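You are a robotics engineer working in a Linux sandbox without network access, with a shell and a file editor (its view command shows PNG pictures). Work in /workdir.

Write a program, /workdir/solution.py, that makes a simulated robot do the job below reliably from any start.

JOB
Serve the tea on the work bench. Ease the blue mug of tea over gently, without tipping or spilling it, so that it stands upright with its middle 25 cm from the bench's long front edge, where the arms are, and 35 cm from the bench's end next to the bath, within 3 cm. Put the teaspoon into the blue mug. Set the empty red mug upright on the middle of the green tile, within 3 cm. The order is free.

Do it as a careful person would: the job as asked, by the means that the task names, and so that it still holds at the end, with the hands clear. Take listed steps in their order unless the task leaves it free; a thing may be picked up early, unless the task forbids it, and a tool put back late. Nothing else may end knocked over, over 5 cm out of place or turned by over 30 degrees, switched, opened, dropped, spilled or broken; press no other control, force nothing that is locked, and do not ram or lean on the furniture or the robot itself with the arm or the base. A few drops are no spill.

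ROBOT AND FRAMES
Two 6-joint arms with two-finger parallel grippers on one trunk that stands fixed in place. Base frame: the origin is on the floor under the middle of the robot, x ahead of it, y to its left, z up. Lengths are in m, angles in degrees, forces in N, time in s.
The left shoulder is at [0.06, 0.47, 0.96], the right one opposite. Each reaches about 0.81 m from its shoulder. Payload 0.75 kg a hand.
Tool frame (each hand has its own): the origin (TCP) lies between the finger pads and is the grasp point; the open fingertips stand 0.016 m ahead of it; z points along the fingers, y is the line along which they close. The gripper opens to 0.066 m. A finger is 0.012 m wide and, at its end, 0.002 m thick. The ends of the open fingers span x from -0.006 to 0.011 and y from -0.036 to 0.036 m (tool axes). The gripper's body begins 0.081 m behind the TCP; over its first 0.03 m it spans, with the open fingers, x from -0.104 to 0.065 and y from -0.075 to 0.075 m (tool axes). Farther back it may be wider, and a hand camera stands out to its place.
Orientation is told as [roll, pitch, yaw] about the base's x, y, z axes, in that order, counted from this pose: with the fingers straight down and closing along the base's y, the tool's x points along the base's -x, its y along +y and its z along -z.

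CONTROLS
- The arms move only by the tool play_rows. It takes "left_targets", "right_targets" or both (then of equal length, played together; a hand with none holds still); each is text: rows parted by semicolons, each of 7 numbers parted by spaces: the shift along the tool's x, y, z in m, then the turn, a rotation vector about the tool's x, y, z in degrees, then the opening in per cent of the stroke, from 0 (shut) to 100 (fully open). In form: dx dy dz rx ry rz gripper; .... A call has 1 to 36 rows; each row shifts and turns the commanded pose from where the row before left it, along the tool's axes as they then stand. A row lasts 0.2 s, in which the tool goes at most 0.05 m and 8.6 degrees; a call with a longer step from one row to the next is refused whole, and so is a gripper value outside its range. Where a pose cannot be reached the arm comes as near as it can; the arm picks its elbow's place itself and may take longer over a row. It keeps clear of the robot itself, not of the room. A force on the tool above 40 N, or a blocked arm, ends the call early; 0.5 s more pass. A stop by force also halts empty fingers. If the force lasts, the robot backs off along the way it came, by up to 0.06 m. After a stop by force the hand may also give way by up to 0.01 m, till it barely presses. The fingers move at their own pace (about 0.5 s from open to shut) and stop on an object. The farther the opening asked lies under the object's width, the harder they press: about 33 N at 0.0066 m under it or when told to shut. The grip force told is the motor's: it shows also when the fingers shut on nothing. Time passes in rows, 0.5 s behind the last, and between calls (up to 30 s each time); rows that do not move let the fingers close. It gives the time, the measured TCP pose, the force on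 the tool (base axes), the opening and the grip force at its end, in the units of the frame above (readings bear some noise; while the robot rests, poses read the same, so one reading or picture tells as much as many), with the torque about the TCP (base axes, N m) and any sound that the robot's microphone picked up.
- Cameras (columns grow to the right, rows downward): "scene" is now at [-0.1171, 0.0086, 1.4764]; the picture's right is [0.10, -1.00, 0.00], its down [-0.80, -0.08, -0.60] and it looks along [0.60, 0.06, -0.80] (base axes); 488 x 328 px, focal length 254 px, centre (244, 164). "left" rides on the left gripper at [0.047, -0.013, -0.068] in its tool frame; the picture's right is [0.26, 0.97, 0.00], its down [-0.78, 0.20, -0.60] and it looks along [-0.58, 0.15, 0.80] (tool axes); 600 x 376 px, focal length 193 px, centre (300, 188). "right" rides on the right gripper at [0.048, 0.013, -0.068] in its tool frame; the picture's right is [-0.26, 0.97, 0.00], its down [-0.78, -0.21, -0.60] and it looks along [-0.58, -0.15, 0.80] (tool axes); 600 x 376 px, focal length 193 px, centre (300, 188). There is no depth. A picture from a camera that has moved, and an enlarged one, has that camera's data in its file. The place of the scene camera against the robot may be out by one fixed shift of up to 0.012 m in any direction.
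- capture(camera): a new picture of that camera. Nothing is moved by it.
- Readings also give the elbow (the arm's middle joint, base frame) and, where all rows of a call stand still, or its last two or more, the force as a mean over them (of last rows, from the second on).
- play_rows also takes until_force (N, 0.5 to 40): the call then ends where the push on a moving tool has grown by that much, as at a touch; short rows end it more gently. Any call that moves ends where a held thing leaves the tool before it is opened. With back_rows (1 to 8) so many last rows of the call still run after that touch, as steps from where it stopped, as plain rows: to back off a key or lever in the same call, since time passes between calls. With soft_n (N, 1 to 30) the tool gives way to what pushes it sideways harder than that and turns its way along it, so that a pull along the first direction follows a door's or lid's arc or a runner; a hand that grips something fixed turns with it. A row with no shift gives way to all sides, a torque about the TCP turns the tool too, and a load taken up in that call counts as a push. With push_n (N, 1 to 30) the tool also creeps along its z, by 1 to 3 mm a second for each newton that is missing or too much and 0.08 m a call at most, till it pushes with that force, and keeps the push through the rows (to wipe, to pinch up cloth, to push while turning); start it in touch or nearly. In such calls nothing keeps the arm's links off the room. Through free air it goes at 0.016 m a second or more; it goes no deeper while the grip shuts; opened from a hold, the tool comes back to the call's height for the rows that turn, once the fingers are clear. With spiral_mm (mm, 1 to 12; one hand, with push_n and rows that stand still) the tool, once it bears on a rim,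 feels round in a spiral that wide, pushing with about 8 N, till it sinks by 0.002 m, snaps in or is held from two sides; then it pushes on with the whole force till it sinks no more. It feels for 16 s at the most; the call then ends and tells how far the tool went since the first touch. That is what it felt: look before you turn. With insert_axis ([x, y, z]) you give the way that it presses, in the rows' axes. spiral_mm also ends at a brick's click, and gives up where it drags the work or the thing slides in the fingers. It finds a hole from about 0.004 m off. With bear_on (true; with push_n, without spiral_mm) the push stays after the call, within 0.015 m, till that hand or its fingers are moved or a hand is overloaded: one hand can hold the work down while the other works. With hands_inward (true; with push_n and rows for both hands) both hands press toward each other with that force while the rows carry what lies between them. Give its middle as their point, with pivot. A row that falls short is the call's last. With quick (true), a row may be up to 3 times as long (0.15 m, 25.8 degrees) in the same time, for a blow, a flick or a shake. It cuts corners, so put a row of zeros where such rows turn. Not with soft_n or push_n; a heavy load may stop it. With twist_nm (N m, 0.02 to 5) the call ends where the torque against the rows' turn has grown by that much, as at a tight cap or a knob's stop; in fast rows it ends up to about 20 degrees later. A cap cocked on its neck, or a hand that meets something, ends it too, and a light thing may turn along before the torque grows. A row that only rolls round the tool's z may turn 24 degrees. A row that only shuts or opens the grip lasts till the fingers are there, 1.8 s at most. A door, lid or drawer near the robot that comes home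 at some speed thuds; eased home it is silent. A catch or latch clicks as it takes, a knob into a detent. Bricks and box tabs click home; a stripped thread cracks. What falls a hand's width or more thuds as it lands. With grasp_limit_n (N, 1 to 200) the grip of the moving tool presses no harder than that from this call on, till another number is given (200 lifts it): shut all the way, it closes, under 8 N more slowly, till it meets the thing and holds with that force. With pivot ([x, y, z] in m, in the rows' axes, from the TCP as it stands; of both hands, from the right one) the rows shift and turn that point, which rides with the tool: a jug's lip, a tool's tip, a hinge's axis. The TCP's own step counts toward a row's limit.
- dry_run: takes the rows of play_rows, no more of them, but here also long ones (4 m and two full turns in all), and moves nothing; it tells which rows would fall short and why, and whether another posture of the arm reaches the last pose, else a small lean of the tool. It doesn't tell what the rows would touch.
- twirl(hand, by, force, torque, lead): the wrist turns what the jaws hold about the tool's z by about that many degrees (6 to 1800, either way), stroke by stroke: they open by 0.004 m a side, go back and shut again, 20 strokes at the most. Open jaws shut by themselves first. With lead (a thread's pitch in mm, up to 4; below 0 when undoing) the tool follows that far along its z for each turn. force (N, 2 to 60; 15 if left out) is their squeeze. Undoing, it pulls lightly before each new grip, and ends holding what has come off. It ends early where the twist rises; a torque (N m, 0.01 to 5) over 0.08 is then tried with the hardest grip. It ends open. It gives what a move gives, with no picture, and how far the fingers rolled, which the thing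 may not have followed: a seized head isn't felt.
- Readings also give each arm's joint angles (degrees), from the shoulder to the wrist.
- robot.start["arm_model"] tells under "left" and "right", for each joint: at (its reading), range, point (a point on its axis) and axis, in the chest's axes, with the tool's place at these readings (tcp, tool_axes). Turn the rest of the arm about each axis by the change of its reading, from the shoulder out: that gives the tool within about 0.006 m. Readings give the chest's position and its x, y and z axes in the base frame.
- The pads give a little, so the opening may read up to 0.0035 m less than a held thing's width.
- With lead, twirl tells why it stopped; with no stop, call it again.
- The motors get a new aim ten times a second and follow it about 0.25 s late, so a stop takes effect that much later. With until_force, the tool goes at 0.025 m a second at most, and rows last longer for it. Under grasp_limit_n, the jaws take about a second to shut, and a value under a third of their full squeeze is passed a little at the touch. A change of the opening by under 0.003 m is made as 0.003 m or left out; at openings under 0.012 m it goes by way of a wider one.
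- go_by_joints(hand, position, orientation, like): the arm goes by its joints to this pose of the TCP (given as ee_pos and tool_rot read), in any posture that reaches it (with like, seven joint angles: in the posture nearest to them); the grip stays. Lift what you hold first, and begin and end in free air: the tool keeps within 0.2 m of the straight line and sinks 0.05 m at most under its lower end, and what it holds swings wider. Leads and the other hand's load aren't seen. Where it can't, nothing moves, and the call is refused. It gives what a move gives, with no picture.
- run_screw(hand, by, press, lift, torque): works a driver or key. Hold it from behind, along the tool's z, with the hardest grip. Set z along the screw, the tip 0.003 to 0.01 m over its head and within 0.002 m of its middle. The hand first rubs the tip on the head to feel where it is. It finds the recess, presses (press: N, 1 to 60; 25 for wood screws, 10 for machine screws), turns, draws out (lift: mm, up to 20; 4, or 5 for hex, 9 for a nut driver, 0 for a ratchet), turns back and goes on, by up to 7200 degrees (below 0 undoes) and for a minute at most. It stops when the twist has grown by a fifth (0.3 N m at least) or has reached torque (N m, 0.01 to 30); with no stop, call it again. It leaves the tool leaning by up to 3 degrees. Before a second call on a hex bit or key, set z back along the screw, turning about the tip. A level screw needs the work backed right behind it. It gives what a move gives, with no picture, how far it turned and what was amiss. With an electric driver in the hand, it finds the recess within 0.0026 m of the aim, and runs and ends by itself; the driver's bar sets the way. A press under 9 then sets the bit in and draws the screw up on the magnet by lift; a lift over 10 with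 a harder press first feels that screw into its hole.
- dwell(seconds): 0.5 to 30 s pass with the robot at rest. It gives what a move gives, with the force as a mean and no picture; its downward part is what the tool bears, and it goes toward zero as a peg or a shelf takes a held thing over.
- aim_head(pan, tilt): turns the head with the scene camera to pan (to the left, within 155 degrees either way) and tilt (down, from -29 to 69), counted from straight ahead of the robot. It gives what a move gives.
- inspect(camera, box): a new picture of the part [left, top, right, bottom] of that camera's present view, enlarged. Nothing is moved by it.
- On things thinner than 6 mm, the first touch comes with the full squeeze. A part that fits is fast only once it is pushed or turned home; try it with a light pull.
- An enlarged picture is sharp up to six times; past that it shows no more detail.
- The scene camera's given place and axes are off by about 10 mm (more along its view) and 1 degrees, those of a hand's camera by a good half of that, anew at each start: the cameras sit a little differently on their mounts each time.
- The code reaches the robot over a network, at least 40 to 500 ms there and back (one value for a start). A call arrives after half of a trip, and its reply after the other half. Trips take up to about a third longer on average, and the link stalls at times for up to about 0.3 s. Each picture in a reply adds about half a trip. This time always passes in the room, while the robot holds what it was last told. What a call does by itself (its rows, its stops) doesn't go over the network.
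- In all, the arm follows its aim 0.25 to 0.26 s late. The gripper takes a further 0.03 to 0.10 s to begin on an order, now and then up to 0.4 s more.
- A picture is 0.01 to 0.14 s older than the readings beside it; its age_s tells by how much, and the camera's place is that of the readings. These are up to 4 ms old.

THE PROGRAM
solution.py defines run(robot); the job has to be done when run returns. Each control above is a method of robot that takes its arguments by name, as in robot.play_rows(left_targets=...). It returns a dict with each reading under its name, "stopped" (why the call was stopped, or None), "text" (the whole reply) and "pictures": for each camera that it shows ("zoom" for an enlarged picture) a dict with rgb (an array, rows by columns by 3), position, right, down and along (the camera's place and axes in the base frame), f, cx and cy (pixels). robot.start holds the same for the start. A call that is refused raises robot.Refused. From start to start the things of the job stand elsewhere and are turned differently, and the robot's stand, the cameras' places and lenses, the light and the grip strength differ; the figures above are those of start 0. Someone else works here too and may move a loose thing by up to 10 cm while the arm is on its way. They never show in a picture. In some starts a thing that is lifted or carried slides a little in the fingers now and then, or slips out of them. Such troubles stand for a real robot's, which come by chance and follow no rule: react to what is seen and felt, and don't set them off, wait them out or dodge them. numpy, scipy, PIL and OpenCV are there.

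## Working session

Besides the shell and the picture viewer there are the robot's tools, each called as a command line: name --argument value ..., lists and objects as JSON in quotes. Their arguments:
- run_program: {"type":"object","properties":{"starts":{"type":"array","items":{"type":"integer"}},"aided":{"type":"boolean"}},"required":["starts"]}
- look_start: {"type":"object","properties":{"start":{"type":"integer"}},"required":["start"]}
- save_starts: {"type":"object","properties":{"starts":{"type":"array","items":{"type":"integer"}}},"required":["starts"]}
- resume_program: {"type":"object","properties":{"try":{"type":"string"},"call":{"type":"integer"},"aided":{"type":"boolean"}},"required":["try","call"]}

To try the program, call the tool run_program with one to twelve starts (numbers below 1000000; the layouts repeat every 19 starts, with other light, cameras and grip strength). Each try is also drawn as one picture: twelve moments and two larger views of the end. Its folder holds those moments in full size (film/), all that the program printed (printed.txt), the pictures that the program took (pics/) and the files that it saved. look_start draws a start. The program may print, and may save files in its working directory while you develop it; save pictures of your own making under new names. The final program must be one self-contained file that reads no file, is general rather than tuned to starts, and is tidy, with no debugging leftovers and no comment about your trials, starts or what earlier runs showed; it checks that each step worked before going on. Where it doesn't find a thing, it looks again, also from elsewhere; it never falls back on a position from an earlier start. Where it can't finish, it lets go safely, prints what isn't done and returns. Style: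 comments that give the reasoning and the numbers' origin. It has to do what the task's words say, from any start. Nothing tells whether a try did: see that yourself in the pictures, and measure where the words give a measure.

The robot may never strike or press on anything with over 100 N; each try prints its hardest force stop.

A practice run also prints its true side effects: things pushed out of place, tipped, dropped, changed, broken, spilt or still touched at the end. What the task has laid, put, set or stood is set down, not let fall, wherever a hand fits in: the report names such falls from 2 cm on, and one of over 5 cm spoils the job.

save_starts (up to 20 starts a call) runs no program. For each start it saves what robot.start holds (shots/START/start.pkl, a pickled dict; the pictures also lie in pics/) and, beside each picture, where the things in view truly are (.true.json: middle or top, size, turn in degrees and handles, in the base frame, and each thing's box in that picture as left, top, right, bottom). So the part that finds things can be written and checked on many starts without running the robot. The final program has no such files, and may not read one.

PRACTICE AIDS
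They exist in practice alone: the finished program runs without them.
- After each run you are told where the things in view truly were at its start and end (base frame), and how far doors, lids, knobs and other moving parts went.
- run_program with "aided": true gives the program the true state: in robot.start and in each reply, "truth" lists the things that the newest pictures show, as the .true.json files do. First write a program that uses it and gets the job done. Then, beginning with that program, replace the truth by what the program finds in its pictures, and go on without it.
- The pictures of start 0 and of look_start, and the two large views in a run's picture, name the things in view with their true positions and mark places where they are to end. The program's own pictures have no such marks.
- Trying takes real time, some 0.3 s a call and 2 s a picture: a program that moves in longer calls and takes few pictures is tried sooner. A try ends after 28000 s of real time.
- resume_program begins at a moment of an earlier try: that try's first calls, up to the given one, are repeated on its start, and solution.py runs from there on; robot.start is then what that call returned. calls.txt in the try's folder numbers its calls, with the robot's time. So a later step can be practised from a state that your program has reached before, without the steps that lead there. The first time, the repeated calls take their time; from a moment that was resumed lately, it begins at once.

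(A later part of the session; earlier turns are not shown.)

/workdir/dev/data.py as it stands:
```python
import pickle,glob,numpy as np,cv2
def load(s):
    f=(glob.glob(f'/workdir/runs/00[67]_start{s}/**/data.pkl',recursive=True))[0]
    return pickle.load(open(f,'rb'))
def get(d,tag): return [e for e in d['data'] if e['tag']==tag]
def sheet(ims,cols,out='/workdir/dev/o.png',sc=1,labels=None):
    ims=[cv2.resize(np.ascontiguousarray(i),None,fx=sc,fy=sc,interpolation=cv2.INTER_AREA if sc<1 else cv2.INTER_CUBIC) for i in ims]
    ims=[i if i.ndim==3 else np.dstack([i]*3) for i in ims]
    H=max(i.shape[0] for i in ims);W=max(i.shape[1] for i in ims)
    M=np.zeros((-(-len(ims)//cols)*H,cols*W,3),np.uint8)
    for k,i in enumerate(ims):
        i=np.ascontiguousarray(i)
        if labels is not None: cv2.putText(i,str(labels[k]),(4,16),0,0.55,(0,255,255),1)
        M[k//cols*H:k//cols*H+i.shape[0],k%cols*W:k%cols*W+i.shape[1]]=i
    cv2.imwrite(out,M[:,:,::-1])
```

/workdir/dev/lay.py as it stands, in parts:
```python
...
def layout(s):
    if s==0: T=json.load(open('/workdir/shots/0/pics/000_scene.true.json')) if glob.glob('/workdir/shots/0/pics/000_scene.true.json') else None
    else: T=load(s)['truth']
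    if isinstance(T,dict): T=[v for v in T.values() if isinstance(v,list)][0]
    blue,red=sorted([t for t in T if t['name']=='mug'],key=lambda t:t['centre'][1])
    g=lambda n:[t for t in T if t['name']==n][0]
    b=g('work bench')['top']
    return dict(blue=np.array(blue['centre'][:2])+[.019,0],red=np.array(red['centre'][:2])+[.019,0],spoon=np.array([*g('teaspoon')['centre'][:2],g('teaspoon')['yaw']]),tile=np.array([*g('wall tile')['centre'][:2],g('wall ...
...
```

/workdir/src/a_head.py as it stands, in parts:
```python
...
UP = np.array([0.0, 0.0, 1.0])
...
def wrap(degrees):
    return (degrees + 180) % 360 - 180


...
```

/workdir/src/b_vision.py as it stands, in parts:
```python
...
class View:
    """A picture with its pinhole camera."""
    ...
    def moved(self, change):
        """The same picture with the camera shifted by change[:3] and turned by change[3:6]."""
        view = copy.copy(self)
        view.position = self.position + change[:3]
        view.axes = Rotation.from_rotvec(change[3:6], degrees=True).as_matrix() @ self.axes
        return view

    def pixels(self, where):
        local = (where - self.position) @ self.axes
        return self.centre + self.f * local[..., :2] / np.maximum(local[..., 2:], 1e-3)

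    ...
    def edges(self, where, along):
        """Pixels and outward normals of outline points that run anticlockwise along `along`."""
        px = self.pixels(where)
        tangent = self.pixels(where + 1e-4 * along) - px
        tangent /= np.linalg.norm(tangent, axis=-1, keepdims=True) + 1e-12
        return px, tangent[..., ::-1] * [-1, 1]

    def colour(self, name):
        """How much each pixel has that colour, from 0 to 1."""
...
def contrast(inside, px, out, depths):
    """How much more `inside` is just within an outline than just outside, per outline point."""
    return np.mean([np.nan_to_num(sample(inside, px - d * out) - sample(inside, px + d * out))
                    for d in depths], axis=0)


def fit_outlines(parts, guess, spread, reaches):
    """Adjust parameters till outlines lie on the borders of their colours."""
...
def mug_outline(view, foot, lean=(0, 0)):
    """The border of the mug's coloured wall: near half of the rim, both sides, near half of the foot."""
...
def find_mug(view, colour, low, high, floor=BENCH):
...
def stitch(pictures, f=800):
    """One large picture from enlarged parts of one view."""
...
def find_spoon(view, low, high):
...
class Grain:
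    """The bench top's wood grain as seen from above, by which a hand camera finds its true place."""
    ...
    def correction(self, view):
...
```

View /workdir/dev/o.png

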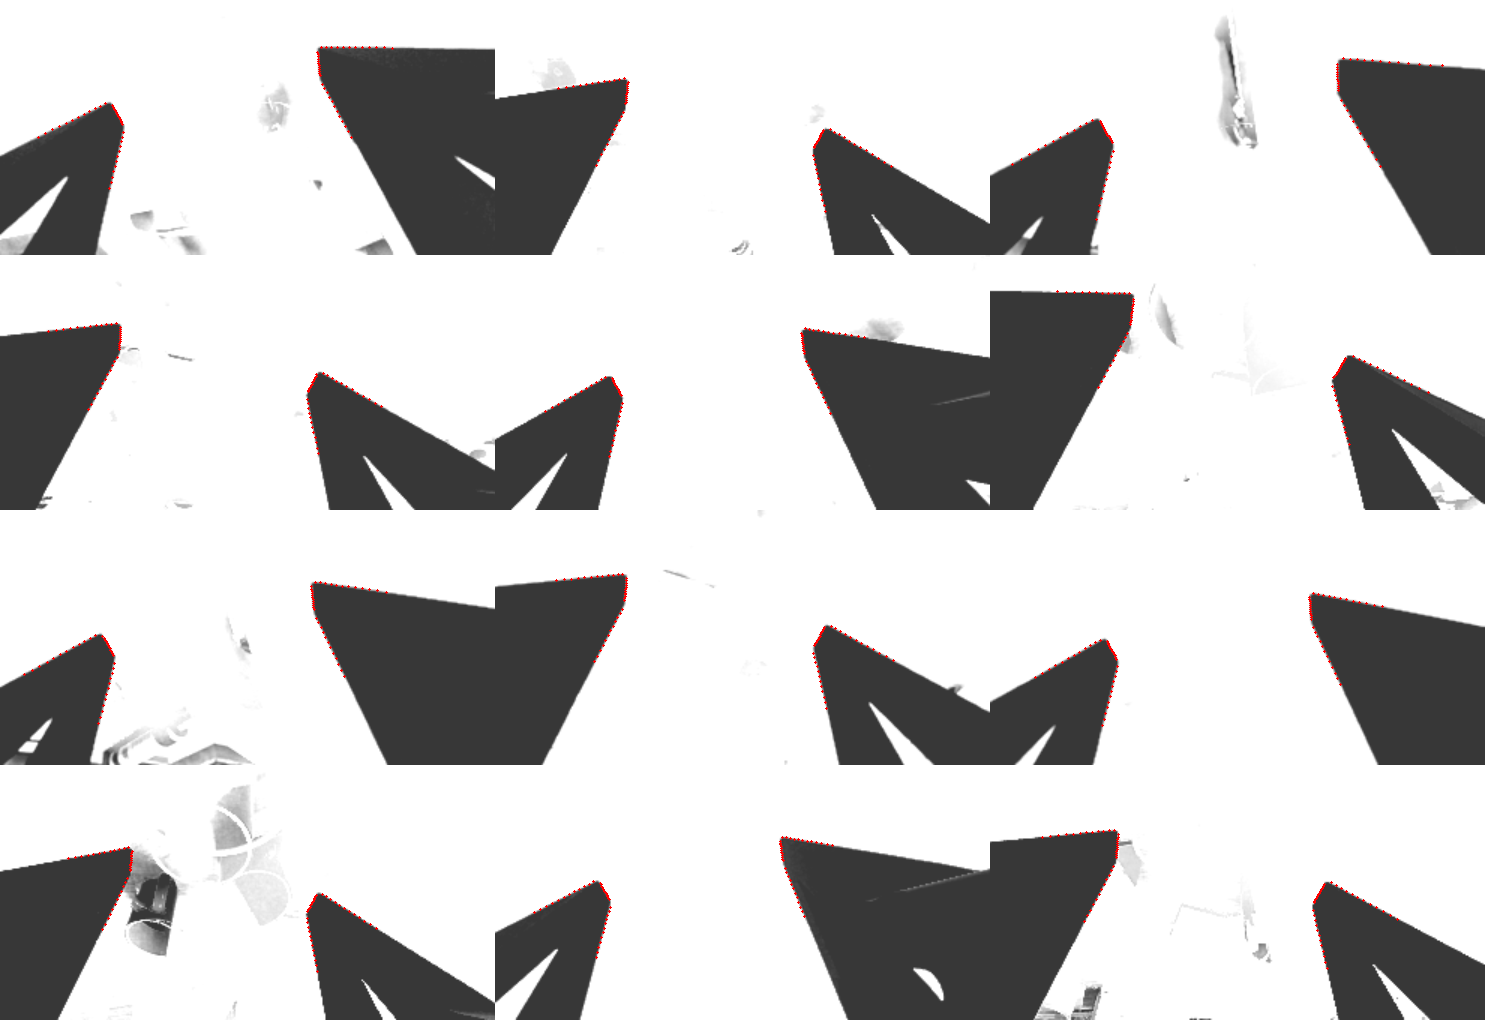

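```bash
cd /workdir/src; cat >> b_vision.py <<'E'


def finger_outline(view, shift):
    """The last 25 mm of both open fingers in the tool frame, for a camera that sits `shift` off its given place."""
    a, b = np.array([0.0085, 0.034, 0.016]), np.array([-0.0025, 0.034, 0.016])
    back, front = np.array([0.194, 0.464, -1]), np.array([-0.290, 0.071, -1])
    long, short = np.linspace(0.002, 0.025, 12)[:, None], np.linspace(0.15, 0.85, 12)[:, None]
    where = np.r_[a + long * back, a + short * (b - a), b + long * front]
    along, mirror = np.repeat([-back, b - a, front], 12, axis=0), np.array([1, -1, 1])
    return view.edges(np.r_[where, where * mirror] - shift[..., None, :], np.r_[along, -along * mirror])


def mount_shift(view, dark):
    shifts = np.stack(np.meshgrid(*[np.arange(-0.021, 0.022, 0.003)] * 3), -1).reshape(-1, 3)
    guess = shifts[contrast(dark, *finger_outline(view, shifts), (2, 5)).mean(1).argmax()]
    shift, (score,) = fit_outlines([(dark, lambda x: finger_outline(view, x))], guess, [0.01] * 3, (8, 5, 3))
    return shift, score
E
cd ../dev; cat > v4.py <<'E'
import time
exec(open('../src/a_head.py').read()+open('../src/b_vision.py').read())
from data import *
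from lay import layout
np.set_printoptions(precision=1,suppress=True,linewidth=200)
cal=pickle.load(open('cal.pkl','rb')); ims=[]; lab=[]
for s in range(1,19):
    d=load(s); L=layout(s); v=View(stitch([e['pic'] for e in get(d,'map')])).moved(cal[s]); c=cal[s][6:8]
    G=Grain(v,c,(.85,.65)); ref={col:find_mug(v,col,c+.03,(.7,.6))[0] for col in('red','blue')}; ref['spoon']=find_spoon(v,c+.01,(.62,.3))[0]
    o=[]; t=time.time()
    for tag in('red_high','red_low','blue_high','blue_low','spoon_high','spoon_low','blue_far'):
        h=View(get(d,tag)[0]['pic']); x,n=G.correction(h); k=tag.split('_')[0]
        if x is None: o.append('NONE'); continue
        h=h.moved(x); r=ref[k]
        if k=='spoon':
            m,sc,_=find_spoon(h,r[:2]-.1,r[:2]+.1); o.append(f"{n[0]}/{n[1]} {(m[0]-r[0])*1e3:.0f},{(m[1]-r[1])*1e3:.0f},{wrap(m[2]-r[2]):.0f} s{sc:.2f}")
        else:
            m,sc,hd=find_mug(h,k,r[:2]-.1,r[:2]+.1); o.append(f"{n[0]}/{n[1]} {(m[0]-r[0])*1e3:.0f},{(m[1]-r[1])*1e3:.0f} s{sc:.2f}"+(f" h{wrap(hd[0]-180):.0f}:{hd[1]:.2f}" if 'high' in tag else ''))
    print(s,' | '.join(o),'%.0fs'%(time.time()-t),flush=True)
E
time python3 v4.py
```

```text
1 331/334 -0,-4 s0.38 h0:0.36 | 231/235 -0,-3 s0.32 | 226/253 -0,1 s0.38 h2:0.02 | 164/167 0,0 s0.51 | 174/174 3,0,-0 s0.66 | 78/85 3,0,-0 s0.64 | 278/282 -3,4 s0.61 4s
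2 236/238 0,-3 s0.37 h0:0.37 | 173/173 -1,-3 s0.31 | 177/180 1,-1 s0.46 h0:0.04 | 200/206 1,-1 s0.58 | 263/269 0,0,0 s0.78 | 200/204 -1,2,1 s0.71 | 281/285 -1,2 s0.67 4s
3 233/233 -1,-3 s0.40 h0:0.51 | 176/186 -4,-4 s0.32 | 109/110 -0,1 s0.37 h-180:0.00 | 107/113 -0,0 s0.60 | 248/275 -0,-0,1 s0.75 | 122/132 -0,-1,1 s0.77 | 332/335 -3,3 s0.66 4s
4 254/257 0,-3 s0.35 h0:0.45 | 194/197 -0,-3 s0.31 | 141/142 1,0 s0.43 h0:0.08 | 162/166 0,-0 s0.56 | 163/165 0,1,0 s0.75 | 82/85 0,0,1 s0.78 | 329/331 -2,3 s0.66 4s
5 309/310 -1,-3 s0.46 h0:0.54 | 209/212 1,97 s0.01 | 95/97 -2,2 s0.51 h-140:0.03 | 122/128 -1,1 s0.67 | 350/377 2,0,0 s0.80 | 208/239 2,0,-0 s0.81 | 352/360 -4,5 s0.64 4s
6 272/273 1,-3 s0.39 h0:0.44 | 136/139 -1,-3 s0.30 | 121/124 -2,1 s0.42 h4:0.00 | 170/179 -2,1 s0.61 | 271/281 -0,0,-0 s0.72 | 194/198 -0,-1,-0 s0.70 | 355/357 -3,3 s0.62 4s
7 298/301 -1,-2 s0.40 h0:0.57 | 228/235 -2,-2 s0.30 | 226/247 -1,1 s0.41 h0:0.03 | 230/244 -1,2 s0.54 | 115/126 0,-1,-0 s0.68 | 40/56 -0,-0,-0 s0.69 | 302/307 -2,4 s0.65 4s
8 273/283 0,-2 s0.36 h2:0.45 | 204/214 -2,-2 s0.30 | 150/156 0,0 s0.41 h2:0.08 | 121/129 1,-0 s0.59 | 257/263 1,-0,0 s0.74 | 136/144 1,-1,-0 s0.73 | 345/350 -3,4 s0.61 4s
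9 192/204 1,-3 s0.38 h0:0.36 | 143/144 -1,-3 s0.28 | 135/145 -1,1 s0.45 h-180:0.00 | 162/172 0,0 s0.61 | 300/309 0,-0,0 s0.79 | 202/204 -0,-0,0 s0.76 | 358/362 -4,4 s0.66 4s
10 318/328 0,-3 s0.37 h0:0.38 | 239/244 -2,-3 s0.29 | 200/202 0,-0 s0.43 h0:0.06 | 215/219 -1,0 s0.59 | 152/166 2,-1,0 s0.65 | 110/114 0,-0,-1 s0.56 | 271/274 -3,3 s0.66 4s
11 290/295 -2,-3 s0.46 h0:0.60 | 243/250 -2,-2 s0.37 | 232/242 0,2 s0.44 h-180:0.00 | 210/233 1,1 s0.57 | 283/283 2,-1,-0 s0.69 | 150/154 1,-1,0 s0.72 | 264/267 -2,4 s0.63 5s
12 239/241 -1,-2 s0.44 h0:0.57 | 154/163 -1,-2 s0.33 | 130/138 -1,1 s0.47 h-180:0.00 | 148/158 -1,1 s0.63 | 307/326 1,-0,-1 s0.83 | 161/173 1,0,-1 s0.86 | 333/338 -2,4 s0.62 4s
13 238/240 -1,-3 s0.47 h0:0.62 | 168/169 -1,-2 s0.38 | 179/191 -0,1 s0.43 h-180:0.00 | 169/189 0,1 s0.56 | 232/237 -1,-1,0 s0.78 | 116/124 -1,-1,0 s0.80 | 285/291 -2,4 s0.67 5s
14 306/311 1,-3 s0.34 h2:0.31 | 235/238 2,-1 s0.25 | 233/239 -0,2 s0.43 h-180:0.00 | 250/258 0,0 s0.52 | 226/228 2,-0,0 s0.72 | 84/84 3,-0,-0 s0.67 | 335/335 -4,3 s0.64 5s
15 255/259 1,-3 s0.32 h2:0.42 | 204/209 -0,-3 s0.30 | 127/132 -1,2 s0.50 h0:0.02 | 120/121 -2,1 s0.67 | 297/297 -0,-1,1 s0.82 | 192/196 -1,-0,0 s0.80 | 340/347 -4,6 s0.63 4s
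16 290/295 -0,-3 s0.40 h0:0.46 | 236/248 -2,-4 s0.35 | 240/246 0,0 s0.54 h2:0.01 | 218/233 1,-1 s0.64 | 180/181 2,-0,0 s0.72 | 69/73 1,-3,0 s0.69 | 283/286 -1,2 s0.69 4s
17 297/304 -1,-4 s0.32 h0:0.41 | 228/233 -1,-3 s0.28 | 130/134 -1,1 s0.49 h2:0.05 | 151/157 -1,1 s0.63 | 222/226 0,-0,0 s0.77 | 97/104 -0,0,1 s0.74 | 313/313 -2,3 s0.69 4s
18 361/368 0,-4 s0.39 h2:0.39 | 246/250 -1,-4 s0.35 | 183/185 -1,0 s0.40 h-180:0.00 | 183/192 0,1 s0.52 | 231/255 0,-2,0 s0.74 | 139/149 -0,-2,1 s0.80 | 325/328 -3,4 s0.64 5s
real	1m24.530s
user	1m25.359s
sys	0m0.691s
```

```bash
cd /workdir/dev; cat > v5.py <<'E'
exec(open('../src/a_head.py').read()+open('../src/b_vision.py').read())
from data import *
cal=pickle.load(open('cal.pkl','rb')); ims=[]
for s in (14,):
    d=load(s); v=View(stitch([e['pic'] for e in get(d,'map')])).moved(cal[s]); c=cal[s][6:8]
    G=Grain(v,c,(.85,.65)); ref={col:find_mug(v,col,c+.03,(.7,.6))[0] for col in('red','blue')}
    for tag in('red_high','red_low','blue_high','blue_low','blue_far','red_scene'):
        k=tag.split('_')[0]; r=ref[k]
        if 'scene' in tag: h=v
        else: h=View(get(d,tag)[0]['pic']); h=h.moved(G.correction(h)[0])
        m,sc,hd=find_mug(h,k,r[:2]-.1,r[:2]+.1); px=mug_outline(h,m[:3],m[3:])[0]; cc=h.pixels(m[:3]+.06*UP); K=380/(np.ptp(px,axis=0).max()*1.5)
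        for I in(np.clip(h.rgb,0,255),np.dstack([h.colour(k)*255]*3)):
            b=cv2.warpAffine(I.astype(np.uint8),np.array([[K,0,200-K*(cc[0]-.5)],[0,K,200-K*(cc[1]-.5)]]),(400,400),flags=cv2.INTER_CUBIC)
            for q in (px-cc)*K+200: cv2.circle(b,(int(round(q[0])),int(round(q[1]))),1,(0,255,0),-1)
            ims.append(b)
sheet(ims,4)
E
python3 v5.py
```

```text
(no output)
```

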